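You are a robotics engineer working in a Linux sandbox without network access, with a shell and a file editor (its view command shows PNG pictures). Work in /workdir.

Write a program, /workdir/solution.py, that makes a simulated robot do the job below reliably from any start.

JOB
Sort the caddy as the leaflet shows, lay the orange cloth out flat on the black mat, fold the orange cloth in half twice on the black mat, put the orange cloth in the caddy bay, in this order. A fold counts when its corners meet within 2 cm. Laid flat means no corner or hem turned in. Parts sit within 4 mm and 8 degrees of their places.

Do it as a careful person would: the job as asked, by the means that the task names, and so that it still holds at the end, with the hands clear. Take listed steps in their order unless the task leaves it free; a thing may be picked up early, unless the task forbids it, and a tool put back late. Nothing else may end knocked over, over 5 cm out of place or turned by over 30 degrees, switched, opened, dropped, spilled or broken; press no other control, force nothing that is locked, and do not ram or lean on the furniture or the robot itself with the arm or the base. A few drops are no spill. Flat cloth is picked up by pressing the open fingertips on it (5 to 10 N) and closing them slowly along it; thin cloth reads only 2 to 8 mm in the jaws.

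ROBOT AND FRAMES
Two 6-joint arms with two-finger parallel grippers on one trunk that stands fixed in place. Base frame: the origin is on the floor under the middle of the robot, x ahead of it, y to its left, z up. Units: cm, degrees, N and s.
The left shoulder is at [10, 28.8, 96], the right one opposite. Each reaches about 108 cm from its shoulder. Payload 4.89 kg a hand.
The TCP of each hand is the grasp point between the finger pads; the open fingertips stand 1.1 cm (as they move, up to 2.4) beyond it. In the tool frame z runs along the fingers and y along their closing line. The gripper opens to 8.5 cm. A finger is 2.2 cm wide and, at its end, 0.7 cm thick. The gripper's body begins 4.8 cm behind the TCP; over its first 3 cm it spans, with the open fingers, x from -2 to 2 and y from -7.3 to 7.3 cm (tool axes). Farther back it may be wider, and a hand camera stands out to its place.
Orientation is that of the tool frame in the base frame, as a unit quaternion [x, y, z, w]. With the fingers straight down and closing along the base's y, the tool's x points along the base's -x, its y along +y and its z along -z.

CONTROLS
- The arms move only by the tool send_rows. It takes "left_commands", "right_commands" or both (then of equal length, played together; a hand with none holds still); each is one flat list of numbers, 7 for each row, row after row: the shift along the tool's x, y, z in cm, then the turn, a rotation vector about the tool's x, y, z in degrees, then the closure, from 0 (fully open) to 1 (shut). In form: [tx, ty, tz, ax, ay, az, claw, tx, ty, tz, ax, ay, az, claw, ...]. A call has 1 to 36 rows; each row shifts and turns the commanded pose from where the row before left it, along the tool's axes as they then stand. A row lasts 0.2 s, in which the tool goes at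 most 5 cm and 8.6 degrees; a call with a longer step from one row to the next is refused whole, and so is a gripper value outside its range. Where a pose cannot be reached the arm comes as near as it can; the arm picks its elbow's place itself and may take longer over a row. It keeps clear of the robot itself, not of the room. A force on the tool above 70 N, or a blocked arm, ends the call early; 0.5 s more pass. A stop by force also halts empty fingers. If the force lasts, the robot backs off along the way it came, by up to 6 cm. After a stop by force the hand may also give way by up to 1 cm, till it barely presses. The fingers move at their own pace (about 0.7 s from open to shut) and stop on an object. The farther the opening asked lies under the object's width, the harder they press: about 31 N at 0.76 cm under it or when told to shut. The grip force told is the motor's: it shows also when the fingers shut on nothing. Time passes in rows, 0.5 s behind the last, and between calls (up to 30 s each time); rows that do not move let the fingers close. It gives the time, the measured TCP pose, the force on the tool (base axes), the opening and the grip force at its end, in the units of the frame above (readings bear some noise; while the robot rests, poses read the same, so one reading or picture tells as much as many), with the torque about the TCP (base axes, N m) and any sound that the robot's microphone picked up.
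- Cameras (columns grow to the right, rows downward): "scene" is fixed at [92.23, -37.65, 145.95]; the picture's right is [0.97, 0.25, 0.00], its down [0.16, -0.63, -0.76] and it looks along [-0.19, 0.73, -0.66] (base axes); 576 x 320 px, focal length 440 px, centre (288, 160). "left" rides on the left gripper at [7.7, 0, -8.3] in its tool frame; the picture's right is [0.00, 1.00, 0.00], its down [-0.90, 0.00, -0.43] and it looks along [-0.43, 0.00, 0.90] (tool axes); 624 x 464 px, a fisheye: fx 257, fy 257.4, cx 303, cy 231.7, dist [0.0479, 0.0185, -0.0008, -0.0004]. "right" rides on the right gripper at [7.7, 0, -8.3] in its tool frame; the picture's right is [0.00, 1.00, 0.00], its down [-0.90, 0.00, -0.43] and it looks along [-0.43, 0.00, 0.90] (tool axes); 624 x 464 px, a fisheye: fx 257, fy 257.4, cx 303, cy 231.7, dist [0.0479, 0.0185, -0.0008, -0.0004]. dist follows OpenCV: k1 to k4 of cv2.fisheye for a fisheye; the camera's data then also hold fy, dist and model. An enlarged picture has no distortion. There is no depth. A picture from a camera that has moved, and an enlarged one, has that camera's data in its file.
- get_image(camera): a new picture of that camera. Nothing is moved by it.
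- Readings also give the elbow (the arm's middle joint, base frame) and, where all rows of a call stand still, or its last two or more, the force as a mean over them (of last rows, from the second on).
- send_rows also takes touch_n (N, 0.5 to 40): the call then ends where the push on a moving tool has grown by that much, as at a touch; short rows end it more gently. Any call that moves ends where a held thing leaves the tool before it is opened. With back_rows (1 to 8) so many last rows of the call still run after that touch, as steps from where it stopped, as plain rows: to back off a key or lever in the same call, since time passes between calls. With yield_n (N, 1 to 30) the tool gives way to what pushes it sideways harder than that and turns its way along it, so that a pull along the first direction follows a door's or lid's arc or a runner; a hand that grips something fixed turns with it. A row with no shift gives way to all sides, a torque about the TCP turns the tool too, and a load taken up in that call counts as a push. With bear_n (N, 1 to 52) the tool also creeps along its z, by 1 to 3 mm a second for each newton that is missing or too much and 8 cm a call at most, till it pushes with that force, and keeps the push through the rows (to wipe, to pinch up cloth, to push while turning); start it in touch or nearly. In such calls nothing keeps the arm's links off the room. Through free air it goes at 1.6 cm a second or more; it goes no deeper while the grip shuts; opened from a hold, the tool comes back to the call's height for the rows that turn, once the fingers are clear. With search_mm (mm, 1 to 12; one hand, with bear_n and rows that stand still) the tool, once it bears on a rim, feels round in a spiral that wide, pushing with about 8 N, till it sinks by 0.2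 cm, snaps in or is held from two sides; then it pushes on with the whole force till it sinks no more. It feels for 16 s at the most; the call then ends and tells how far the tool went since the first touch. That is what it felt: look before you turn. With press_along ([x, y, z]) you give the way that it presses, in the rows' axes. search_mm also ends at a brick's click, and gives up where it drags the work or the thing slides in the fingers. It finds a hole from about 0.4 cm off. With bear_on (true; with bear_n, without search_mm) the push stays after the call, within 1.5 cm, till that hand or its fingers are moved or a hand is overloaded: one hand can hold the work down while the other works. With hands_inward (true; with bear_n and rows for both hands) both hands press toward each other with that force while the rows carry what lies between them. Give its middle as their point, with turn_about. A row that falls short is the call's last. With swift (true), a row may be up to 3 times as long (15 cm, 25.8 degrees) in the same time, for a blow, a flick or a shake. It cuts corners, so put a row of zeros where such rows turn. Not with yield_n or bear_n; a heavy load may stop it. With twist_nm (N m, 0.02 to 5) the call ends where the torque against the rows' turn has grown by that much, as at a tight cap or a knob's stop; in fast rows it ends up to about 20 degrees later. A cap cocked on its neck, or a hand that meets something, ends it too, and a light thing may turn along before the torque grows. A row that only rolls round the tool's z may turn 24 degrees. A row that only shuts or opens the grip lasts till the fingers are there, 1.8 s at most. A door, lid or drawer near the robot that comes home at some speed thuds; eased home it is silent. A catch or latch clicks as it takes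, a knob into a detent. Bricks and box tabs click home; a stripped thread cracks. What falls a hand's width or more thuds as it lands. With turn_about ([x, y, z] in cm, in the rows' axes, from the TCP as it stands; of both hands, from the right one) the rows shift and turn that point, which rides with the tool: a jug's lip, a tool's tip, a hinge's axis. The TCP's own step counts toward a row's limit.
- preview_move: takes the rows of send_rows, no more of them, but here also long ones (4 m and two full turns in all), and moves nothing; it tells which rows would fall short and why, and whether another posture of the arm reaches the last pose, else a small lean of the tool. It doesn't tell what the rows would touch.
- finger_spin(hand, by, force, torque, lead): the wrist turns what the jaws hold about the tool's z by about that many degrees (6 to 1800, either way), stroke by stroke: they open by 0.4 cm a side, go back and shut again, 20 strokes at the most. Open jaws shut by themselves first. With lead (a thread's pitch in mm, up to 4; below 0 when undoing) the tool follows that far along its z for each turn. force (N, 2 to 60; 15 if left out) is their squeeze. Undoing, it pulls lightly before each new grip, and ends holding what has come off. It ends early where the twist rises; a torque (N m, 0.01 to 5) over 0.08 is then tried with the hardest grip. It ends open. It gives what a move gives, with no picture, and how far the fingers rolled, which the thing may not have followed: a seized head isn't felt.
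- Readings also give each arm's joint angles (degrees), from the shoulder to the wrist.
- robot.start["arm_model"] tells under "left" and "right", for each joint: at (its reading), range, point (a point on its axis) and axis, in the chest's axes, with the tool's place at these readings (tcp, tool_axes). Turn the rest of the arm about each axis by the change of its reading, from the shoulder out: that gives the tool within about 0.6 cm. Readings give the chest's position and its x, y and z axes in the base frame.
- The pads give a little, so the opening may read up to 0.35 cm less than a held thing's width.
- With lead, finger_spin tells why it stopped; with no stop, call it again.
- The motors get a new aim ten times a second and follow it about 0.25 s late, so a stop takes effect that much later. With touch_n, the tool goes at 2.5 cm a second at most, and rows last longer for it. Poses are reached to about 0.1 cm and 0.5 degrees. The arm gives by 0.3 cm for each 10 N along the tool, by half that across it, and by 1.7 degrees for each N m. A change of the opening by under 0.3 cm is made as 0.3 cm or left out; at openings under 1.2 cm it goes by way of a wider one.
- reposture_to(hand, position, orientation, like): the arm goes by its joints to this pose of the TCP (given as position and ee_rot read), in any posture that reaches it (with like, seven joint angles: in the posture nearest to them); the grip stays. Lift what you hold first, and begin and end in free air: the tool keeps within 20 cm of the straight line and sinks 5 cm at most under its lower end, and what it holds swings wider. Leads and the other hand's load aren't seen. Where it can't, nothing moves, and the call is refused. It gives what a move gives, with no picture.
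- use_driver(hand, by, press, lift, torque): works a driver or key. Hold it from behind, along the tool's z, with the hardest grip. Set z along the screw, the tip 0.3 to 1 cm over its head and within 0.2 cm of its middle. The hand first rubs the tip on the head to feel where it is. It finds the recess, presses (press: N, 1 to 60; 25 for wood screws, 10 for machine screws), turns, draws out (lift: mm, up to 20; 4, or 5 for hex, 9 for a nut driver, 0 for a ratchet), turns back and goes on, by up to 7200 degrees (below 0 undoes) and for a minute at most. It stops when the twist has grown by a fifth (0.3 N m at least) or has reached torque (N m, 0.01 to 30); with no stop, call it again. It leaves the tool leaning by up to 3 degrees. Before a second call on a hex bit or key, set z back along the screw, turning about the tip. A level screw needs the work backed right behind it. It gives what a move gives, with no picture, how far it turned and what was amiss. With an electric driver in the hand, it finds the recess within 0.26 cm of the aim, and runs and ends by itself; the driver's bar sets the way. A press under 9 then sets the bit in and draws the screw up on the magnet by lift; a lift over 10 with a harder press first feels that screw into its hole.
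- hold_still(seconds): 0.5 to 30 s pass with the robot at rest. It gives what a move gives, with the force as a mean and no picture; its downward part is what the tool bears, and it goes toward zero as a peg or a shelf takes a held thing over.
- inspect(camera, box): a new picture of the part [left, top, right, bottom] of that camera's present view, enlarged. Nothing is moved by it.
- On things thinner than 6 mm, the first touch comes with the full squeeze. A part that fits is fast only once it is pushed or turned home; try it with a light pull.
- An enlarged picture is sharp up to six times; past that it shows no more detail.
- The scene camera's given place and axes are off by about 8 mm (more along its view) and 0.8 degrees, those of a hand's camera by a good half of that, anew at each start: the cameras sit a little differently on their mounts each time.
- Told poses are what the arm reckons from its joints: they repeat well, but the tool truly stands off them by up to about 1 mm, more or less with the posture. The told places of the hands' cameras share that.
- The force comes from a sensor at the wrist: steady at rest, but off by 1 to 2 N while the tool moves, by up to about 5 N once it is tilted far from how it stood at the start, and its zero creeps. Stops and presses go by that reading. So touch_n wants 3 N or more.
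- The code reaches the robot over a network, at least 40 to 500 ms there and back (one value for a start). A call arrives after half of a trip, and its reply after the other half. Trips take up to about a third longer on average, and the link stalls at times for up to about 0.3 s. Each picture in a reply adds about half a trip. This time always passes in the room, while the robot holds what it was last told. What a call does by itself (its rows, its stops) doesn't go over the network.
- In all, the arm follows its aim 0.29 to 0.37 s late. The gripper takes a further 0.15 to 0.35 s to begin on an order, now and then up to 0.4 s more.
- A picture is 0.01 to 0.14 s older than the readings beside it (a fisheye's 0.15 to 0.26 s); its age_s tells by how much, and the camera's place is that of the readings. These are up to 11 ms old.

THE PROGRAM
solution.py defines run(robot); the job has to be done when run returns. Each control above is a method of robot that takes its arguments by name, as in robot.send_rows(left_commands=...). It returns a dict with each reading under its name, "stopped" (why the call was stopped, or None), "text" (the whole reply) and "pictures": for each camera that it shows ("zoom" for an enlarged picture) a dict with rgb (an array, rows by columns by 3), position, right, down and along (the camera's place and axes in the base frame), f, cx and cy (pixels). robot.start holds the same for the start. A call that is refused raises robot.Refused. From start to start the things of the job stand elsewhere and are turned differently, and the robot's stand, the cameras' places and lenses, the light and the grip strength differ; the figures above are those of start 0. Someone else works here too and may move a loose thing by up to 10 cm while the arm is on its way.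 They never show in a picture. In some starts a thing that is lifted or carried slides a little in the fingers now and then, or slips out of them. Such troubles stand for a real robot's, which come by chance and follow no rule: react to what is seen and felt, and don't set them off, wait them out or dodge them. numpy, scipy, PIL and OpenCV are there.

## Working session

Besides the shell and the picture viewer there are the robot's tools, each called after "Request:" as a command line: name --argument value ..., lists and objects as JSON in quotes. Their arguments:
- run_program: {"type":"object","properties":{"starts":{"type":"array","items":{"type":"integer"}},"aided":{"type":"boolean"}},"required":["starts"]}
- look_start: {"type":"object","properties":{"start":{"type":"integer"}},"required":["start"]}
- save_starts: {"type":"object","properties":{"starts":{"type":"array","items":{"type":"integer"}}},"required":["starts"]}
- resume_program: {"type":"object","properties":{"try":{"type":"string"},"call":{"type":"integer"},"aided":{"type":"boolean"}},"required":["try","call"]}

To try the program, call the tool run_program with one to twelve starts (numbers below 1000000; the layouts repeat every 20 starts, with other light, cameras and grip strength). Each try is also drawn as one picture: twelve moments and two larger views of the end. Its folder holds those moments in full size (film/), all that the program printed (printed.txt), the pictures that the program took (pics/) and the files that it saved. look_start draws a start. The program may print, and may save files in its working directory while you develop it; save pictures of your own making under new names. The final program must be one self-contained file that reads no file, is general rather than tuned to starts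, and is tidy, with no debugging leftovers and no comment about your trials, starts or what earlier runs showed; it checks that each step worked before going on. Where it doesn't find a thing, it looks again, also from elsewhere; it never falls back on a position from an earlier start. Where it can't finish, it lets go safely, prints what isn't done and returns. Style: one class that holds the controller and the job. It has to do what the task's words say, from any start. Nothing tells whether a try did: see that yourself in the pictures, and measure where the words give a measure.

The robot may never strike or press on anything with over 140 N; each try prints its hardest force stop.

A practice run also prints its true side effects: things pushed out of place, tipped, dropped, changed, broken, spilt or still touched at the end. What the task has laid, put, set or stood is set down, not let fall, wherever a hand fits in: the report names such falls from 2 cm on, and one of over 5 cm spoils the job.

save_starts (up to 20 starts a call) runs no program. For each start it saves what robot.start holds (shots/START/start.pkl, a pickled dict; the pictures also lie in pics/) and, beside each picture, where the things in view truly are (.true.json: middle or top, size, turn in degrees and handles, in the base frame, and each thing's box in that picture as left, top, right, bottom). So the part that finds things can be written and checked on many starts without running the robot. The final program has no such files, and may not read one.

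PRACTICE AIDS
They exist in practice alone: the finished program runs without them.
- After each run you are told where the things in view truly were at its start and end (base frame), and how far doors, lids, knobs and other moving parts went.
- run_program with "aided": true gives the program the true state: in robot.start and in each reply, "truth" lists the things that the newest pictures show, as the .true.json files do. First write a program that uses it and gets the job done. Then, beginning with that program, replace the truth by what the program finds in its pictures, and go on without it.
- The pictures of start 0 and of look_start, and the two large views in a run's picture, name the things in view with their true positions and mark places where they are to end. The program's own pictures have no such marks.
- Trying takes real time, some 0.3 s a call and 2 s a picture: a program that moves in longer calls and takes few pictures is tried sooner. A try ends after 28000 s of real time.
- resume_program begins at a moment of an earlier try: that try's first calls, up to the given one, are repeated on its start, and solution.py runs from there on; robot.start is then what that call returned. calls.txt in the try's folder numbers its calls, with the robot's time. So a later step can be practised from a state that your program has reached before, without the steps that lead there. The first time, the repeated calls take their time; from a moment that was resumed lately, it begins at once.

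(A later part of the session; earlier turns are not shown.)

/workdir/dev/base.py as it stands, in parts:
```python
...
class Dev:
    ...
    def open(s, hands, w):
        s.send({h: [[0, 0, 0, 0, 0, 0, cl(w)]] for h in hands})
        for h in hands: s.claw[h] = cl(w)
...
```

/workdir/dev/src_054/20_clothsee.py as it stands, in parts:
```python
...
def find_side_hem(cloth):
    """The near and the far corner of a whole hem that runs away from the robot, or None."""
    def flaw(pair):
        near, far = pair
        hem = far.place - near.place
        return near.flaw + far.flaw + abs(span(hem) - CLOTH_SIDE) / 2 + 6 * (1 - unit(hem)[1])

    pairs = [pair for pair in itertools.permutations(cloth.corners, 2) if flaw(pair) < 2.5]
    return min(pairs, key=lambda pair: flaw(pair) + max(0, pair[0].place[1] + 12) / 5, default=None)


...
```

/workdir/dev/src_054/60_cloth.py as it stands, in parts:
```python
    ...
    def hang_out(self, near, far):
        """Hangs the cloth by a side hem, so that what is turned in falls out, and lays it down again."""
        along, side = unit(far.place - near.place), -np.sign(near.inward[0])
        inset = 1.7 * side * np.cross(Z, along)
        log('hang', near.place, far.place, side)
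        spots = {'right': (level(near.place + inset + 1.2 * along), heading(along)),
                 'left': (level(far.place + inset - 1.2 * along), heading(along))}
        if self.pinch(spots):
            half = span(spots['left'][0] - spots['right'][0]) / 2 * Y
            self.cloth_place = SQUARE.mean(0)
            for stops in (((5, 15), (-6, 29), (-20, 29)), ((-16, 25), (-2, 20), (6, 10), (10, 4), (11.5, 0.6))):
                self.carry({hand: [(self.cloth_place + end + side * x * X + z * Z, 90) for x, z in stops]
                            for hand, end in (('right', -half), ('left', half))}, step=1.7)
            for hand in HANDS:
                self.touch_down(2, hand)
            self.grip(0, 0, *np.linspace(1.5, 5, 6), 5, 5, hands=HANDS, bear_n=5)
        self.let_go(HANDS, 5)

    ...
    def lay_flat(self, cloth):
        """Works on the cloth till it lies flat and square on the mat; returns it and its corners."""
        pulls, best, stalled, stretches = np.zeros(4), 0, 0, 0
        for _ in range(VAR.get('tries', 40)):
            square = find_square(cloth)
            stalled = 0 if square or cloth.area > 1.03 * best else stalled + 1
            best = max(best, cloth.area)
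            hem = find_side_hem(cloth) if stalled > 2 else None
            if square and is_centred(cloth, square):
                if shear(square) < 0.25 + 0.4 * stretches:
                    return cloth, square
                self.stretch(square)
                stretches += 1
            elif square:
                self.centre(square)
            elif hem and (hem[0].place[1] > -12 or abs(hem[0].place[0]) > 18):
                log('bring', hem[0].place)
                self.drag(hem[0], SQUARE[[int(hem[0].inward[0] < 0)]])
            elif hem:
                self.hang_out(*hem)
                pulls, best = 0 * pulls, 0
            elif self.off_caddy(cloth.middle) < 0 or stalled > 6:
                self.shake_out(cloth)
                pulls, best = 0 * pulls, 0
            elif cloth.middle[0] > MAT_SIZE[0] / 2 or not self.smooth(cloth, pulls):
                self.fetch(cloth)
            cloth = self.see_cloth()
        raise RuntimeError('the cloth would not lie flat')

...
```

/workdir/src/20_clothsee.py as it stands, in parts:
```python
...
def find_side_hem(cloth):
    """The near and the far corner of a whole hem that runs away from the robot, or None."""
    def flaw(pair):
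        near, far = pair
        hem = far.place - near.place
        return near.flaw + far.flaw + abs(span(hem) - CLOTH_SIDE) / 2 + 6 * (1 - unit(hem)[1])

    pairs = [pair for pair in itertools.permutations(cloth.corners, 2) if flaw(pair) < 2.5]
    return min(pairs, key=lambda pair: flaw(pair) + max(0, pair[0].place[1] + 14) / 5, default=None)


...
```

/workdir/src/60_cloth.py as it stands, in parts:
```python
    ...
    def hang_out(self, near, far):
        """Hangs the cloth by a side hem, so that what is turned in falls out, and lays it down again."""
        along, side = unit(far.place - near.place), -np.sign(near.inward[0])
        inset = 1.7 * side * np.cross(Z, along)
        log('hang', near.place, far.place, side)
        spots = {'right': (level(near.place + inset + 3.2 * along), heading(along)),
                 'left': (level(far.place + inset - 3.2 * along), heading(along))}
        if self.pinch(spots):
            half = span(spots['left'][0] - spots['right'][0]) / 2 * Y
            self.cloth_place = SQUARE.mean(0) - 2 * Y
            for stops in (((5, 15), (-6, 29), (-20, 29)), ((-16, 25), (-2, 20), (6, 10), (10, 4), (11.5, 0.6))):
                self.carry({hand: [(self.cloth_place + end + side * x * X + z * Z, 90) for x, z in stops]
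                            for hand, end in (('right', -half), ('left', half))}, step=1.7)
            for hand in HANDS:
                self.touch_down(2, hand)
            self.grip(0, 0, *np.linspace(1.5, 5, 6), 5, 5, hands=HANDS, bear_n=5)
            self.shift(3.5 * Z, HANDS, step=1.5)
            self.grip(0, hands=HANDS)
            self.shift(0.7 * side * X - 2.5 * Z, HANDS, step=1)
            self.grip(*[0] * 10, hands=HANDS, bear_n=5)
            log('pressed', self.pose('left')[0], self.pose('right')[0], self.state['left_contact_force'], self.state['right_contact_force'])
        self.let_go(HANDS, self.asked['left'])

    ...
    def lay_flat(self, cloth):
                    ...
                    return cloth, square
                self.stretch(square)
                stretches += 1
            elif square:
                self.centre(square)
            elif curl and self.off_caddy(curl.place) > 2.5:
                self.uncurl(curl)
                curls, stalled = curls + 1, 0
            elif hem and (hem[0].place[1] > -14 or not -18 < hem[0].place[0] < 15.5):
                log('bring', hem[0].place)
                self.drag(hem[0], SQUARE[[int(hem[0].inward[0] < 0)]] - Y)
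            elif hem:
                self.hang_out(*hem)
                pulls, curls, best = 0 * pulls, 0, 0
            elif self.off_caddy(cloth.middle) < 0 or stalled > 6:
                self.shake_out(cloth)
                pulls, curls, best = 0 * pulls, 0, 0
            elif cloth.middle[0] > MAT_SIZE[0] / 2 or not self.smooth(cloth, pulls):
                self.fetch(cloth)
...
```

View /workdir/v/m.png

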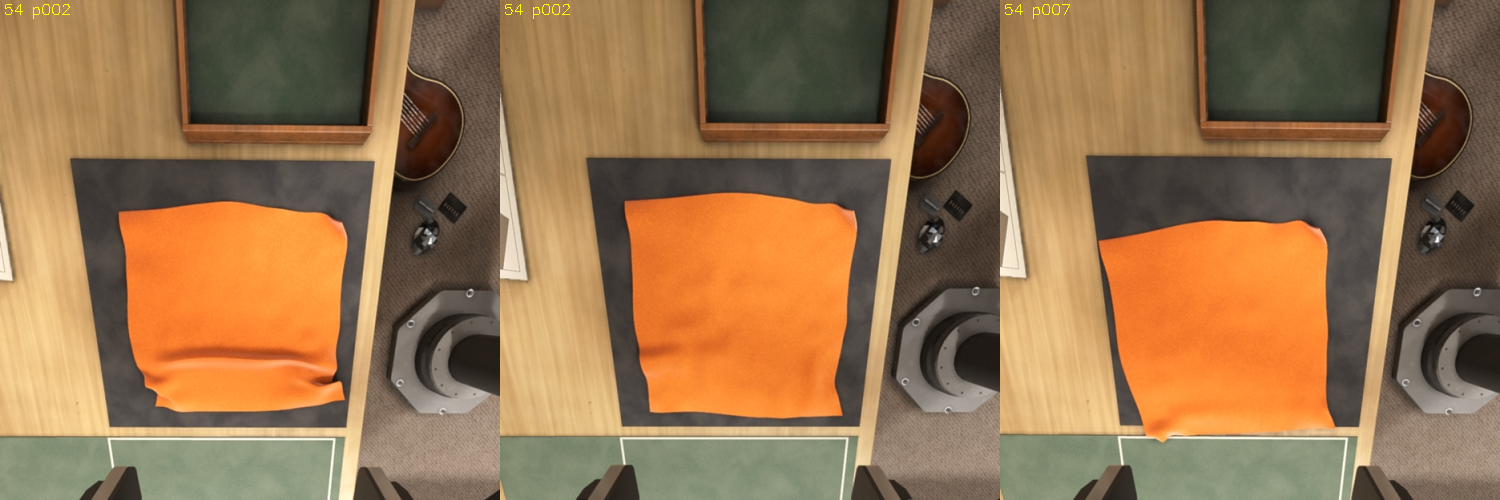

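```bash
cd /workdir && python3 - <<'E'
p='src/60_cloth.py'; s=open(p).read()
s=s.replace("inset + 3.2 * along","inset + 1.2 * along").replace("inset - 3.2 * along","inset - 1.2 * along")
s=s.replace("SQUARE.mean(0) - 2 * Y\n","SQUARE.mean(0)\n")
s=s.replace("hem[0].place[1] > -14 or","hem[0].place[1] > -12 or").replace("< 0)]] - Y)","< 0)]])")
open(p,'w').write(s)
p='src/20_clothsee.py'; s=open(p).read()
s=s.replace("max(0, pair[0].place[1] + 14) / 5","max(0, pair[0].place[1] + 12) / 5")
open(p,'w').write(s)
E
diff -r dev/src_054 src; sh mk.sh /tmp/run1.py; cat /tmp/sum.py | head -40; df -h /workdir | tail -1
```

```text
diff -r dev/src_054/20_clothsee.py src/20_clothsee.py
72a73,84
> def find_curl(cloth):
>     """The corner of an otherwise flat cloth that a curled tip makes blunt, or None."""
>     def end(inward):
>         depth = cloth.edge @ inward
>         return cloth.edge[depth < depth.min() + 0.7]
> 
>     inward = max((spin(turn) @ fit_box(cloth).along for turn in range(45, 360, 90)), key=lambda way: len(end(way)))
>     if cloth.area < 0.96 * CLOTH_SIDE ** 2 or not 16 < len(end(inward)) < 35:
>         return None
>     return Corner(level(end(inward).mean(0)), inward, 9)
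> 
> 
diff -r dev/src_054/30_ctrl.py src/30_ctrl.py
154a155,156
>             if np.linalg.norm(self.state[hand + '_contact_force']) > 20:
>                 raise RuntimeError('a hand met something on its way')
159c161
<             log('travel missed', position, self.pose(hand)[0], self.state['text'])
---
>             log('travel missed', position, self.pose(hand)[0], self.state['stopped'])
diff -r dev/src_054/50_sort.py src/50_sort.py
282c282
<         position, axes = self.reach_over('left', top - 0.6 * way + Z, wrap(heading(way) - 90, 180) + 90)
---
>         position, axes = self.reach_over('left', top - 0.6 * way + Z, heading(way) % 180)
diff -r dev/src_054/60_cloth.py src/60_cloth.py
34c34
<         """Sets the fingertips on the spots {hand: (place, yaw)}."""
---
>         """Sets the fingertips on the spots {hand: (place, yaw)}, feeling their way down from above the caddy."""
36c36,37
<             self.travel(*self.reach_over(hand, self.foot_at(place) + 1.8 * Z, yaw, opening), opening, hand, height=10)
---
>             tip = level(place) + max(self.foot_at(place)[2] + 1.8, CADDY_TOP + 0.8) * Z
>             self.travel(*self.reach_over(hand, tip, yaw, opening), opening, hand, height=10)
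38c39
<             self.touch_down(3, hand)
---
>             self.touch_down(4.5, hand)
69c70
<         self.set_on({'left': (spot, wrap(yaw + half_turn - 90, 180) + 90 - half_turn)}, opening)
---
>         self.set_on({'left': (spot, (yaw + half_turn) % 180 - half_turn)}, opening)
82c83,85
<         self.slide(press_spot(corner), heading(corner.inward), list(zip(places, turns)))
---
>         spot = max((press_spot(corner) + deeper * corner.inward for deeper in (0, 0.8, 1.6)),
>                    key=lambda spot: min(self.off_caddy(spot), 1.8))
>         self.slide(spot, heading(corner.inward), list(zip(places + spot - press_spot(corner), turns)))
110a114,129
>     def uncurl(self, curl):
>         """Brushes a corner's curled tip outward, then arches its bend a little, so that the tip stays down."""
>         log('brush', curl.place, curl.inward)
>         self.set_on({'left': (curl.place + 4 * curl.inward, heading(curl.inward) % 180)}, 0)
>         position, axes = self.pose()
>         self.move(*((position - out * curl.inward + up * Z, axes) for out, up in ((0, 0.4), (4.6, 0.4), (5, 0))),
>                   step=0.6)
>         self.shift(5 * Z, step=1.5)
>         corner = max(self.see_cloth().corners, key=lambda corner: corner.inward @ curl.inward)
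>         if corner.flaw < 1.1 and corner.inward @ curl.inward > 0.8:
>             log('arch', corner.place)
>             self.set_on({'left': (level(corner.place + 3.9 * corner.inward), (heading(corner.inward) + 90) % 180)}, 4.5)
>             for openings in ([4.5], np.linspace(4.5, 1.9, 6), np.linspace(1.9, 4.5, 6)):
>                 self.grip(*openings, *[openings[-1]] * 3, bear_n=6)
>             self.shift(5 * Z, step=1.5)
> 
127c146,151
<         self.let_go(HANDS, 5)
---
>             self.shift(3.5 * Z, HANDS, step=1.5)
>             self.grip(0, hands=HANDS)
>             self.shift(0.7 * side * X - 2.5 * Z, HANDS, step=1)
>             self.grip(*[0] * 10, hands=HANDS, bear_n=5)
>             log('pressed', self.pose('left')[0], self.pose('right')[0], self.state['left_contact_force'], self.state['right_contact_force'])
>         self.let_go(HANDS, self.asked['left'])
132c156
<         tip, yaw = level(corner.place + 2.5 * corner.inward), wrap(heading(corner.inward) - 90, 180) + 90
---
>         tip, yaw = level(corner.place + 2.5 * corner.inward), heading(corner.inward) % 180
161c185
<         pulls, best, stalled, stretches = np.zeros(4), 0, 0, 0
---
>         pulls, curls, best, stalled, stretches = np.zeros(4), 0, 0, 0, 0
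165a190
>             curl = find_curl(cloth) if curls < 2 else None
174c199,202
<             elif hem and (hem[0].place[1] > -12 or abs(hem[0].place[0]) > 18):
---
>             elif curl and self.off_caddy(curl.place) > 2.5:
>                 self.uncurl(curl)
>                 curls, stalled = curls + 1, 0
>             elif hem and (hem[0].place[1] > -12 or not -18 < hem[0].place[0] < 15.5):
179c207
<                 pulls, best = 0 * pulls, 0
---
>                 pulls, curls, best = 0 * pulls, 0, 0
182c210
<                 pulls, best = 0 * pulls, 0
---
>                 pulls, curls, best = 0 * pulls, 0, 0
197,198c225
<             spots[hand] = (level(middle + ((nearest - middle) @ inward + 1.2) * inward),
<                            wrap(heading(inward) - 90, 180) + 90)
---
>             spots[hand] = (level(middle + ((nearest - middle) @ inward + 1.2) * inward), heading(inward) % 180)
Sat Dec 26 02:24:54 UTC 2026
import sys,re,numpy as np,itertools
for d in sys.argv[1:]:
    out=[]; mis=''
    for l in open(d+'/log.txt'):
        l=l.strip(); w=l.split()
        if l.startswith('pinch'): out.append('P'+'/'.join(re.findall(r', ([\d.]+)\)',l)))
        elif l.startswith('true cloth'):
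            c=np.array(eval(l[11:l.index(']]')+2])); D=[np.linalg.norm(a-b) for a,b in itertools.combinations(c,2)]; D.sort()
            mis='(m%.1f)'%D[-1] if D[-1]<12 else '(m%.1f)'%D[1] if D[1]<8 else ''
        elif l.startswith('cloth area'): out.append('| A'+w[2]+mis); mis=''
        elif l.startswith('down'):
            if float(w[3])>0.35 or w[1:3]!=['-0.06','0']: out.append('down%s,%s:%s'%tuple(w[1:4]))
        elif l.startswith('pull'): out.append('pull'+w[1])
        elif l.startswith('centre'): out.append('c'+w[1])
        elif l.startswith(('flank','hang','bring')): out.append(w[0])
        elif l.startswith('stretch'): out.append('S'+w[-1])
        elif l.startswith('sweep'): out.append('sweep')
        elif l.startswith('edge grip'): out.append('E'+w[2])
        elif l.startswith('overhang'): out.append('o'+w[1])
        elif l.startswith('fold '):
            if min(map(float,w[2:]))<.12: out.append(l)
        elif l.startswith('state'):
            if w[1]!='0': out.append('[%sx%s b%s]'%tuple(w[-3:]))
        elif re.match(r'(yellow|blue|white|green|red|pink|purple) ',l): out.append(w[0][0])
        elif 'pic p' in l or l.startswith(('true','File','^','~','j.','Trace','strip','self.','raise','hole','part','grip','held','carried','seated','bay again','frame','square','over bay','snap','hung','in bay','released','shear','forces')) or not l: pass
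        else: out.append(l[:90])
    print(d.split('start')[1]+':',' '.join(out))
/dev/vda        252G   15G   67G  18% /
```

Request:
run_program --starts '[62,63,64,65,66,67,68,69,70,71,72,73]'

```text
start 62: the program ran to its end; ended at 673 s after 375 calls; force stops 0; side effects: none; picture: runs/069_start62/film.png
truly, at the start (base frame, cm): blue guitar polish bottle middle [83.8, 27.0, 79.1], turned -45.0 degrees; yellow fretboard oil bottle middle [88.5, 22.3, 78.6], turned -45.0 degrees; green string cleaner bottle middle [77.4, 25.2, 78.1], turned -45.0 degrees; white nut lubricant bottle middle [86.8, 15.9, 77.6], turned -45.0 degrees; red wax pot middle [75.7, 18.9, 76.5], turned -45.0 degrees; purple coarse fret eraser middle [80.4, 14.2, 76.7], turned -45.0 degrees; pink fine fret eraser middle [82.1, 20.6, 76.7], turned -45.0 degrees; orange cloth middle [96.6, 35.7, 75.6], its own corners [[96.6, 45.8, 74.1], [87.1, 35.0, 74.1], [99.2, 26.5, 74.1], [108.1, 36.4, 74.2]], 32% lying open; black mat top [66.5, 44.6, 74.2], turned -45.0 degrees; caddy bay top [82.1, 20.6, 74.7], turned -45.0 degrees
truly, at the end (base frame, cm): blue guitar polish bottle middle [95.6, 16.4, 79.1], turned -45.0 degrees; yellow fretboard oil bottle middle [100.0, 12.0, 78.6], turned -45.0 degrees; green string cleaner bottle middle [91.8, 12.5, 78.1], turned -45.0 degrees; white nut lubricant bottle middle [96.7, 8.6, 77.6], turned -45.0 degrees; red wax pot middle [87.0, 7.7, 76.5], turned -45.0 degrees; purple coarse fret eraser middle [93.6, 5.5, 76.7], turned -45.0 degrees; pink fine fret eraser middle [90.6, 2.4, 76.7], turned -45.0 degrees; orange cloth middle [83.2, 20.9, 75.1], its own corners [[83.3, 11.1, 75.1], [83.7, 11.9, 75.8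], [83.1, 11.7, 74.8], [83.2, 11.6, 74.9]], 28% lying open; black mat top [66.5, 44.6, 74.2], turned -45.0 degrees; caddy bay top [82.1, 20.6, 74.7], turned -45.0 degrees; care kit caddy middle [86.3, 16.3, 75.3], turned -45.0 degrees
The caddy is sorted, and the folded cloth lies in its bay.

start 63: the program ran to its end; ended at 661 s after 356 calls; force stops 0; side effects: none; picture: runs/069_start63/film.png
truly, at the start (base frame, cm): blue guitar polish bottle middle [83.8, 27.0, 79.1], turned -45.0 degrees; yellow fretboard oil bottle middle [88.5, 22.3, 78.6], turned -45.0 degrees; green string cleaner bottle middle [77.4, 25.2, 78.1], turned -45.0 degrees; white nut lubricant bottle middle [86.8, 15.9, 77.6], turned -45.0 degrees; red wax pot middle [75.7, 18.9, 76.5], turned -45.0 degrees; purple coarse fret eraser middle [80.4, 14.2, 76.7], turned -45.0 degrees; pink fine fret eraser middle [82.1, 20.6, 76.7], turned -45.0 degrees; orange cloth middle [96.6, 35.7, 75.6], its own corners [[96.6, 45.8, 74.1], [87.1, 35.0, 74.1], [99.2, 26.5, 74.1], [108.1, 36.4, 74.2]], 32% lying open; black mat top [66.5, 44.6, 74.2], turned -45.0 degrees; caddy bay top [82.1, 20.6, 74.7], turned -45.0 degrees
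truly, at the end (base frame, cm): blue guitar polish bottle middle [95.7, 16.3, 79.1], turned -44.0 degrees; yellow fretboard oil bottle middle [100.0, 12.0, 78.6], turned -45.0 degrees; green string cleaner bottle middle [91.8, 12.5, 78.1], turned -45.0 degrees; white nut lubricant bottle middle [96.8, 8.7, 77.6], turned -45.0 degrees; red wax pot middle [87.0, 7.7, 76.5], turned -44.0 degrees; purple coarse fret eraser middle [93.7, 5.6, 76.7], turned -45.0 degrees; pink fine fret eraser middle [90.5, 2.5, 76.7], turned -45.0 degrees; orange cloth middle [83.2, 20.9, 75.2], its own corners [[82.8, 11.3, 75.1], [83.2, 11.8, 75.7], [82.4, 11.8, 74.8], [82.5, 11.6, 75.0]], 27% lying open; black mat top [66.5, 44.6, 74.2], turned -45.0 degrees; caddy bay top [82.1, 20.6, 74.7], turned -45.0 degrees; care kit caddy middle [86.3, 16.3, 75.3], turned -45.0 degrees
The caddy is sorted, and the folded cloth lies in its bay.

start 64: the program ran to its end; ended at 715 s after 357 calls; force stops 0; side effects: none; picture: runs/069_start64/film.png
truly, at the start (base frame, cm): blue guitar polish bottle middle [83.8, 27.0, 79.1], turned -45.0 degrees; yellow fretboard oil bottle middle [88.5, 22.3, 78.6], turned -45.0 degrees; green string cleaner bottle middle [77.4, 25.2, 78.1], turned -45.0 degrees; white nut lubricant bottle middle [86.8, 15.9, 77.6], turned -45.0 degrees; red wax pot middle [75.7, 18.9, 76.5], turned -45.0 degrees; purple coarse fret eraser middle [80.4, 14.2, 76.7], turned -45.0 degrees; pink fine fret eraser middle [82.1, 20.6, 76.7], turned -45.0 degrees; orange cloth middle [96.6, 35.7, 75.6], its own corners [[96.6, 45.8, 74.1], [87.1, 35.0, 74.1], [99.2, 26.5, 74.1], [108.1, 36.4, 74.2]], 32% lying open; black mat top [66.5, 44.6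, 74.2], turned -45.0 degrees; caddy bay top [82.1, 20.6, 74.7], turned -45.0 degrees; care kit caddy middle [86.3, 16.3, 75.3], turned -45.0 degrees
truly, at the end (base frame, cm): blue guitar polish bottle middle [95.5, 16.3, 79.1], turned -45.0 degrees; yellow fretboard oil bottle middle [100.0, 12.0, 78.6], turned -45.0 degrees; green string cleaner bottle middle [91.7, 12.5, 78.1], turned -45.0 degrees; white nut lubricant bottle middle [96.7, 8.7, 77.6], turned -45.0 degrees; red wax pot middle [86.9, 7.7, 76.5], turned -45.0 degrees; purple coarse fret eraser middle [93.6, 5.7, 76.7], turned -45.0 degrees; pink fine fret eraser middle [90.5, 2.5, 76.7], turned -45.0 degrees; orange cloth middle [83.3, 20.7, 75.1], its own corners [[83.4, 11.2, 75.1], [83.7, 11.7, 75.7], [83.2, 11.6, 74.8], [83.2, 11.4, 74.9]], 28% lying open; black mat top [66.5, 44.6, 74.2], turned -45.0 degrees; caddy bay top [82.1, 20.6, 74.7], turned -45.0 degrees; care kit caddy middle [86.3, 16.3, 75.3], turned -45.0 degrees
The caddy is sorted, and the folded cloth lies in its bay.

start 65: the program ran to its end; ended at 649 s after 359 calls; force stops 0; side effects: none; picture: runs/069_start65/film.png
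truly, at the start (base frame, cm): blue guitar polish bottle middle [83.8, 27.0, 79.1], turned -45.0 degrees; yellow fretboard oil bottle middle [88.5, 22.3, 78.6], turned -45.0 degrees; green string cleaner bottle middle [77.4, 25.2, 78.1], turned -45.0 degrees; white nut lubricant bottle middle [86.8, 15.9, 77.6], turned -45.0 degrees; red wax pot middle [75.7, 18.9, 76.5], turned -45.0 degrees; purple coarse fret eraser middle [80.4, 14.2, 76.7], turned -45.0 degrees; pink fine fret eraser middle [82.1, 20.6, 76.7], turned -45.0 degrees; orange cloth middle [96.6, 35.7, 75.6], its own corners [[96.6, 45.8, 74.1], [87.1, 35.0, 74.1], [99.2, 26.5, 74.1], [108.1, 36.4, 74.2]], 32% lying open; black mat top [66.5, 44.6, 74.2], turned -45.0 degrees; caddy bay top [82.1, 20.6, 74.7], turned -45.0 degrees
truly, at the end (base frame, cm): blue guitar polish bottle middle [95.7, 16.3, 79.1], turned -45.0 degrees; yellow fretboard oil bottle middle [100.1, 11.9, 78.6], turned -44.0 degrees; green string cleaner bottle middle [91.8, 12.5, 78.1], turned -45.0 degrees; white nut lubricant bottle middle [96.8, 8.6, 77.6], turned -45.0 degrees; red wax pot middle [87.0, 7.8, 76.5], turned -45.0 degrees; purple coarse fret eraser middle [93.7, 5.6, 76.7], turned -45.0 degrees; pink fine fret eraser middle [90.5, 2.5, 76.7], turned -45.0 degrees; orange cloth middle [83.1, 20.9, 75.1], its own corners [[82.1, 11.1, 75.0], [82.4, 11.7, 75.6], [82.0, 12.0, 74.8], [82.2, 11.8, 74.9]], 28% lying open; black mat top [66.5, 44.6, 74.2], turned -45.0 degrees; caddy bay top [82.1, 20.6, 74.7], turned -45.0 degrees; care kit caddy middle [86.3, 16.3, 75.3], turned -45.0 degrees
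The caddy is sorted, and the folded cloth lies in its bay.

start 66: the program ran to its end; ended at 736 s after 396 calls; force stops 0; side effects: none; picture: runs/069_start66/film.png
truly, at the start (base frame, cm): blue guitar polish bottle middle [83.8, 27.0, 79.1], turned -45.0 degrees; yellow fretboard oil bottle middle [88.5, 22.3, 78.6], turned -45.0 degrees; green string cleaner bottle middle [77.4, 25.2, 78.1], turned -45.0 degrees; white nut lubricant bottle middle [86.8, 15.9, 77.6], turned -45.0 degrees; red wax pot middle [75.7, 18.9, 76.5], turned -45.0 degrees; purple coarse fret eraser middle [80.4, 14.2, 76.7], turned -45.0 degrees; pink fine fret eraser middle [82.1, 20.6, 76.7], turned -45.0 degrees; orange cloth middle [96.6, 35.7, 75.6], its own corners [[96.6, 45.8, 74.1], [87.1, 35.0, 74.1], [99.2, 26.5, 74.1], [108.1, 36.4, 74.2]], 32% lying open; black mat top [66.5, 44.6, 74.2], turned -45.0 degrees; caddy bay top [82.1, 20.6, 74.7], turned -45.0 degrees
truly, at the end (base frame, cm): blue guitar polish bottle middle [95.6, 16.3, 79.1], turned -45.0 degrees; yellow fretboard oil bottle middle [99.9, 12.0, 78.6], turned -45.0 degrees; green string cleaner bottle middle [91.8, 12.5, 78.1], turned -38.0 degrees; white nut lubricant bottle middle [96.8, 8.7, 77.6], turned -46.0 degrees; red wax pot middle [87.0, 7.7, 76.5], turned -45.0 degrees; purple coarse fret eraser middle [93.8, 5.6, 76.7], turned -45.0 degrees; pink fine fret eraser middle [90.6, 2.4, 76.7], turned -45.0 degrees; orange cloth middle [82.9, 20.5, 75.1], its own corners [[83.0, 10.8, 75.0], [83.4, 11.5, 75.9], [82.7, 11.4, 74.8], [83.0, 11.4, 74.9]], 27% lying open; black mat top [66.5, 44.6, 74.2], turned -45.0 degrees; caddy bay top [82.1, 20.6, 74.7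], turned -45.0 degrees; care kit caddy middle [86.3, 16.3, 75.3], turned -45.0 degrees
The caddy is sorted, and the folded cloth lies in its bay.

start 67: the program ran to its end; ended at 778 s after 397 calls; force stops 0; side effects: none; picture: runs/069_start67/film.png
truly, at the start (base frame, cm): blue guitar polish bottle middle [83.8, 27.0, 79.1], turned -45.0 degrees; yellow fretboard oil bottle middle [88.5, 22.3, 78.6], turned -45.0 degrees; green string cleaner bottle middle [77.4, 25.3, 78.1], turned -45.0 degrees; white nut lubricant bottle middle [86.8, 15.9, 77.6], turned -45.0 degrees; red wax pot middle [75.7, 18.9, 76.5], turned -45.0 degrees; purple coarse fret eraser middle [80.4, 14.2, 76.7], turned -45.0 degrees; pink fine fret eraser middle [82.1, 20.6, 76.7], turned -45.0 degrees; orange cloth middle [96.6, 35.7, 75.6], its own corners [[96.6, 45.8, 74.1], [87.1, 35.0, 74.1], [99.2, 26.5, 74.1], [108.1, 36.4, 74.2]], 32% lying open; black mat top [66.5, 44.6, 74.2], turned -45.0 degrees; caddy bay top [82.1, 20.6, 74.7], turned -45.0 degrees
truly, at the end (base frame, cm): blue guitar polish bottle middle [95.6, 16.5, 79.1], turned -45.0 degrees; yellow fretboard oil bottle middle [100.0, 12.0, 78.6], turned -45.0 degrees; green string cleaner bottle middle [91.8, 12.6, 78.1], turned -45.0 degrees; white nut lubricant bottle middle [96.8, 8.7, 77.6], turned -45.0 degrees; red wax pot middle [86.9, 7.7, 76.5], turned -45.0 degrees; purple coarse fret eraser middle [93.7, 5.7, 76.7], turned -45.0 degrees; pink fine fret eraser middle [90.6, 2.5, 76.7], turned -45.0 degrees; orange cloth middle [83.1, 20.9, 75.2], its own corners [[82.5, 11.3, 75.0], [82.9, 11.9, 75.8], [81.7, 11.9, 74.8], [82.3, 11.7, 74.8]], 28% lying open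; black mat top [66.5, 44.6, 74.2], turned -45.0 degrees; caddy bay top [82.1, 20.6, 74.7], turned -45.0 degrees; care kit caddy middle [86.3, 16.4, 75.3], turned -45.0 degrees
The caddy is sorted, and the folded cloth lies in its bay.

start 68: the program ran to its end; ended at 1342 s after 658 calls; force stops 0; side effects: none; picture: runs/069_start68/film.png
truly, at the start (base frame, cm): blue guitar polish bottle middle [83.8, 27.0, 79.1], turned -45.0 degrees; yellow fretboard oil bottle middle [88.5, 22.3, 78.6], turned -45.0 degrees; green string cleaner bottle middle [77.4, 25.2, 78.1], turned -45.0 degrees; white nut lubricant bottle middle [86.8, 15.9, 77.6], turned -45.0 degrees; red wax pot middle [75.7, 18.9, 76.5], turned -45.0 degrees; purple coarse fret eraser middle [80.4, 14.2, 76.7], turned -45.0 degrees; pink fine fret eraser middle [82.1, 20.6, 76.7], turned -45.0 degrees; orange cloth middle [96.6, 35.7, 75.6], its own corners [[96.6, 45.8, 74.1], [87.1, 35.0, 74.1], [99.2, 26.5, 74.1], [108.1, 36.4, 74.2]], 32% lying open; black mat top [66.5, 44.6, 74.2], turned -45.0 degrees; caddy bay top [82.1, 20.6, 74.7], turned -45.0 degrees; care kit caddy middle [86.3, 16.3, 75.3], turned -45.0 degrees
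truly, at the end (base frame, cm): blue guitar polish bottle middle [95.6, 16.3, 79.1], turned -45.0 degrees; yellow fretboard oil bottle middle [100.0, 11.9, 78.6], turned -45.0 degrees; green string cleaner bottle middle [91.8, 12.4, 78.1], turned -45.0 degrees; white nut lubricant bottle middle [96.8, 8.6, 77.6], turned -45.0 degrees; red wax pot middle [86.9, 7.7, 76.5], turned -45.0 degrees; purple coarse fret eraser middle [93.6, 5.6, 76.7], turned -45.0 degrees; pink fine fret eraser middle [90.6, 2.5, 76.7], turned -45.0 degrees; orange cloth middle [83.2, 20.7, 75.1], its own corners [[82.6, 11.2, 75.0], [83.3, 12.1, 76.8], [83.0, 11.6, 74.8], [82.9, 11.7, 75.0]], 27% lying open; black mat top [66.5, 44.6, 74.2], turned -45.0 degrees; caddy bay top [82.1, 20.6, 74.7], turned -45.0 degrees; care kit caddy middle [86.3, 16.3, 75.3], turned -45.0 degrees
The caddy is sorted, and the folded cloth lies in its bay.

start 69: the program ran to its end; ended at 659 s after 360 calls; force stops 0; side effects: none; picture: runs/069_start69/film.png
truly, at the start (base frame, cm): blue guitar polish bottle middle [83.8, 27.0, 79.1], turned -45.0 degrees; yellow fretboard oil bottle middle [88.5, 22.3, 78.6], turned -45.0 degrees; green string cleaner bottle middle [77.4, 25.2, 78.1], turned -45.0 degrees; white nut lubricant bottle middle [86.8, 15.9, 77.6], turned -45.0 degrees; red wax pot middle [75.7, 18.9, 76.5], turned -45.0 degrees; purple coarse fret eraser middle [80.4, 14.2, 76.7], turned -45.0 degrees; pink fine fret eraser middle [82.1, 20.6, 76.7], turned -45.0 degrees; orange cloth middle [96.6, 35.7, 75.6], its own corners [[96.6, 45.8, 74.1], [87.1, 35.0, 74.1], [99.2, 26.5, 74.1], [108.1, 36.4, 74.2]], 32% lying open; black mat top [66.5, 44.6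, 74.2], turned -45.0 degrees; caddy bay top [82.1, 20.6, 74.7], turned -45.0 degrees; care kit caddy middle [86.3, 16.3, 75.3], turned -45.0 degrees
truly, at the end (base frame, cm): blue guitar polish bottle middle [95.6, 16.4, 79.1], turned -45.0 degrees; yellow fretboard oil bottle middle [100.0, 12.0, 78.6], turned -45.0 degrees; green string cleaner bottle middle [91.8, 12.5, 78.1], turned -45.0 degrees; white nut lubricant bottle middle [96.7, 8.7, 77.6], turned -45.0 degrees; red wax pot middle [87.0, 7.8, 76.5], turned -45.0 degrees; purple coarse fret eraser middle [93.7, 5.6, 76.7], turned -45.0 degrees; pink fine fret eraser middle [90.5, 2.5, 76.7], turned -45.0 degrees; orange cloth middle [83.3, 20.9, 75.1], its own corners [[83.4, 11.2, 75.1], [83.5, 11.8, 75.6], [83.0, 11.8, 74.8], [83.2, 11.7, 75.0]], 27% lying open; black mat top [66.5, 44.6, 74.2], turned -45.0 degrees; caddy bay top [82.1, 20.6, 74.7], turned -45.0 degrees; care kit caddy middle [86.3, 16.3, 75.3], turned -45.0 degrees
The caddy is sorted, and the folded cloth lies in its bay.

start 70: the program ran to its end; ended at 656 s after 357 calls; force stops 0; side effects: none; picture: runs/069_start70/film.png
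truly, at the start (base frame, cm): blue guitar polish bottle middle [83.8, 27.0, 79.1], turned -45.0 degrees; yellow fretboard oil bottle middle [88.5, 22.3, 78.6], turned -45.0 degrees; green string cleaner bottle middle [77.4, 25.2, 78.1], turned -45.0 degrees; white nut lubricant bottle middle [86.8, 15.9, 77.6], turned -45.0 degrees; red wax pot middle [75.7, 18.9, 76.5], turned -45.0 degrees; purple coarse fret eraser middle [80.4, 14.2, 76.7], turned -45.0 degrees; pink fine fret eraser middle [82.1, 20.6, 76.7], turned -45.0 degrees; orange cloth middle [96.6, 35.7, 75.6], its own corners [[96.6, 45.8, 74.1], [87.1, 35.0, 74.1], [99.2, 26.5, 74.1], [108.1, 36.4, 74.2]], 32% lying open; black mat top [66.5, 44.6, 74.2], turned -45.0 degrees; caddy bay top [82.1, 20.6, 74.7], turned -45.0 degrees; blue t-shirt middle [32.9, 81.8, 77.1], its own corners (two of the hem, then the upper outer ends) [[25.4, 80.7, 74.4], [29.5, 80.1, 74.4], [39.2, 78.3, 74.3], [22.3, 84.5, 74.3]], the middle of its top edge [43.8, 88.8, 75.6], 18% lying open
truly, at the end (base frame, cm): blue guitar polish bottle middle [95.6, 16.3, 79.1], turned -47.0 degrees; yellow fretboard oil bottle middle [100.1, 11.9, 78.6], turned -45.0 degrees; green string cleaner bottle middle [91.8, 12.4, 78.1], turned -46.0 degrees; white nut lubricant bottle middle [96.7, 8.7, 77.6], turned -45.0 degrees; red wax pot middle [87.0, 7.7, 76.5], turned -45.0 degrees; purple coarse fret eraser middle [93.6, 5.5, 76.7], turned -45.0 degrees; pink fine fret eraser middle [90.6, 2.4, 76.7], turned -45.0 degrees; orange cloth middle [83.1, 20.8, 75.1], its own corners [[83.0, 11.2, 75.0], [83.3, 11.7, 75.8], [82.2, 11.8, 74.8], [82.5, 11.6, 75.0]], 27% lying open; black mat top [66.5, 44.6, 74.2], turned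 -45.0 degrees; caddy bay top [82.1, 20.6, 74.7], turned -45.0 degrees; care kit caddy middle [86.3, 16.3, 75.3], turned -45.0 degrees
The caddy is sorted, and the folded cloth lies in its bay.

start 71: the program ran to its end; ended at 688 s after 360 calls; force stops 0; side effects: none; picture: runs/069_start71/film.png
truly, at the start (base frame, cm): blue guitar polish bottle middle [83.8, 27.0, 79.1], turned -45.0 degrees; yellow fretboard oil bottle middle [88.5, 22.3, 78.6], turned -45.0 degrees; green string cleaner bottle middle [77.4, 25.2, 78.1], turned -45.0 degrees; white nut lubricant bottle middle [86.8, 15.9, 77.6], turned -45.0 degrees; red wax pot middle [75.7, 18.9, 76.5], turned -45.0 degrees; purple coarse fret eraser middle [80.4, 14.2, 76.7], turned -45.0 degrees; pink fine fret eraser middle [82.1, 20.6, 76.7], turned -45.0 degrees; orange cloth middle [96.6, 35.7, 75.6], its own corners [[96.6, 45.8, 74.1], [87.1, 35.0, 74.1], [99.2, 26.5, 74.1], [108.1, 36.4, 74.2]], 32% lying open; black mat top [66.5, 44.6, 74.2], turned -45.0 degrees; caddy bay top [82.1, 20.6, 74.7], turned -45.0 degrees; care kit caddy middle [86.3, 16.3, 75.3], turned -45.0 degrees
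truly, at the end (base frame, cm): blue guitar polish bottle middle [95.6, 16.4, 79.1], turned -45.0 degrees; yellow fretboard oil bottle middle [99.9, 12.0, 78.6], turned -45.0 degrees; green string cleaner bottle middle [91.8, 12.5, 78.1], turned -45.0 degrees; white nut lubricant bottle middle [96.8, 8.7, 77.6], turned -45.0 degrees; red wax pot middle [87.0, 7.7, 76.5], turned -45.0 degrees; purple coarse fret eraser middle [93.7, 5.5, 76.7], turned -46.0 degrees; pink fine fret eraser middle [90.6, 2.5, 76.7], turned -45.0 degrees; orange cloth middle [83.3, 21.0, 75.2], its own corners [[83.0, 11.3, 75.1], [83.3, 12.0, 75.6], [82.6, 11.9, 74.8], [82.8, 11.8, 74.9]], 27% lying open; black mat top [66.5, 44.6, 74.2], turned -45.0 degrees; caddy bay top [82.1, 20.6, 74.7], turned -45.0 degrees; care kit caddy middle [86.3, 16.3, 75.3], turned -45.0 degrees
The caddy is sorted, and the folded cloth lies in its bay.

start 72: the program ran to its end; ended at 661 s after 347 calls; force stops 0; side effects: none; picture: runs/069_start72/film.png
truly, at the start (base frame, cm): blue guitar polish bottle middle [83.8, 27.0, 79.1], turned -45.0 degrees; yellow fretboard oil bottle middle [88.5, 22.3, 78.6], turned -45.0 degrees; green string cleaner bottle middle [77.4, 25.2, 78.1], turned -45.0 degrees; white nut lubricant bottle middle [86.8, 15.9, 77.6], turned -45.0 degrees; red wax pot middle [75.7, 18.9, 76.5], turned -45.0 degrees; purple coarse fret eraser middle [80.4, 14.2, 76.7], turned -45.0 degrees; pink fine fret eraser middle [82.1, 20.6, 76.7], turned -45.0 degrees; orange cloth middle [96.6, 35.7, 75.6], its own corners [[96.6, 45.8, 74.1], [87.1, 35.0, 74.1], [99.2, 26.5, 74.1], [108.1, 36.4, 74.2]], 32% lying open; black mat top [66.5, 44.6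, 74.2], turned -45.0 degrees; caddy bay top [82.1, 20.6, 74.7], turned -45.0 degrees; care kit caddy middle [86.3, 16.3, 75.3], turned -45.0 degrees
truly, at the end (base frame, cm): blue guitar polish bottle middle [95.6, 16.4, 79.1], turned -45.0 degrees; yellow fretboard oil bottle middle [100.0, 12.0, 78.6], turned -45.0 degrees; green string cleaner bottle middle [91.7, 12.5, 78.1], turned -44.0 degrees; white nut lubricant bottle middle [96.8, 8.7, 77.6], turned -45.0 degrees; red wax pot middle [87.0, 7.6, 76.5], turned -45.0 degrees; purple coarse fret eraser middle [93.6, 5.7, 76.7], turned -45.0 degrees; pink fine fret eraser middle [90.6, 2.5, 76.7], turned -45.0 degrees; orange cloth middle [82.9, 20.6, 75.1], its own corners [[83.2, 10.9, 74.9], [83.4, 11.6, 75.6], [82.8, 11.5, 74.8], [83.1, 11.6, 74.9]], 27% lying open; black mat top [66.5, 44.6, 74.2], turned -45.0 degrees; caddy bay top [82.1, 20.6, 74.7], turned -45.0 degrees; care kit caddy middle [86.3, 16.3, 75.3], turned -45.0 degrees
The caddy is sorted, and the folded cloth lies in its bay.

start 73: the program ran to its end; ended at 717 s after 373 calls; force stops 0; side effects: none; picture: runs/069_start73/film.png
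truly, at the start (base frame, cm): blue guitar polish bottle middle [83.8, 27.0, 79.1], turned -45.0 degrees; yellow fretboard oil bottle middle [88.5, 22.3, 78.6], turned -45.0 degrees; green string cleaner bottle middle [77.4, 25.2, 78.1], turned -45.0 degrees; white nut lubricant bottle middle [86.8, 15.9, 77.6], turned -45.0 degrees; red wax pot middle [75.7, 18.9, 76.5], turned -45.0 degrees; purple coarse fret eraser middle [80.4, 14.2, 76.7], turned -45.0 degrees; pink fine fret eraser middle [82.1, 20.6, 76.7], turned -45.0 degrees; orange cloth middle [96.6, 35.7, 75.6], its own corners [[96.6, 45.8, 74.1], [87.1, 35.0, 74.1], [99.2, 26.5, 74.1], [108.1, 36.4, 74.2]], 32% lying open; black mat top [66.5, 44.6, 74.2], turned -45.0 degrees; caddy bay top [82.1, 20.6, 74.7], turned -45.0 degrees; care kit caddy middle [86.3, 16.3, 75.3], turned -45.0 degrees
truly, at the end (base frame, cm): blue guitar polish bottle middle [95.6, 16.4, 79.1], turned -46.0 degrees; yellow fretboard oil bottle middle [100.0, 11.9, 78.6], turned -45.0 degrees; green string cleaner bottle middle [91.7, 12.5, 78.1], turned -45.0 degrees; white nut lubricant bottle middle [96.8, 8.7, 77.6], turned -45.0 degrees; red wax pot middle [87.0, 7.7, 76.5], turned -45.0 degrees; purple coarse fret eraser middle [93.6, 5.6, 76.7], turned -45.0 degrees; pink fine fret eraser middle [90.5, 2.4, 76.7], turned -45.0 degrees; orange cloth middle [82.9, 20.6, 75.1], its own corners [[82.8, 10.6, 75.0], [83.3, 11.4, 75.6], [82.3, 11.8, 74.8], [82.3, 11.4, 74.9]], 27% lying open; black mat top [66.5, 44.6, 74.2], turned -45.0 degrees; caddy bay top [82.1, 20.6, 74.7], turned -45.0 degrees; care kit caddy middle [86.3, 16.3, 75.3], turned -45.0 degrees
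The caddy is sorted, and the folded cloth lies in its bay.
```

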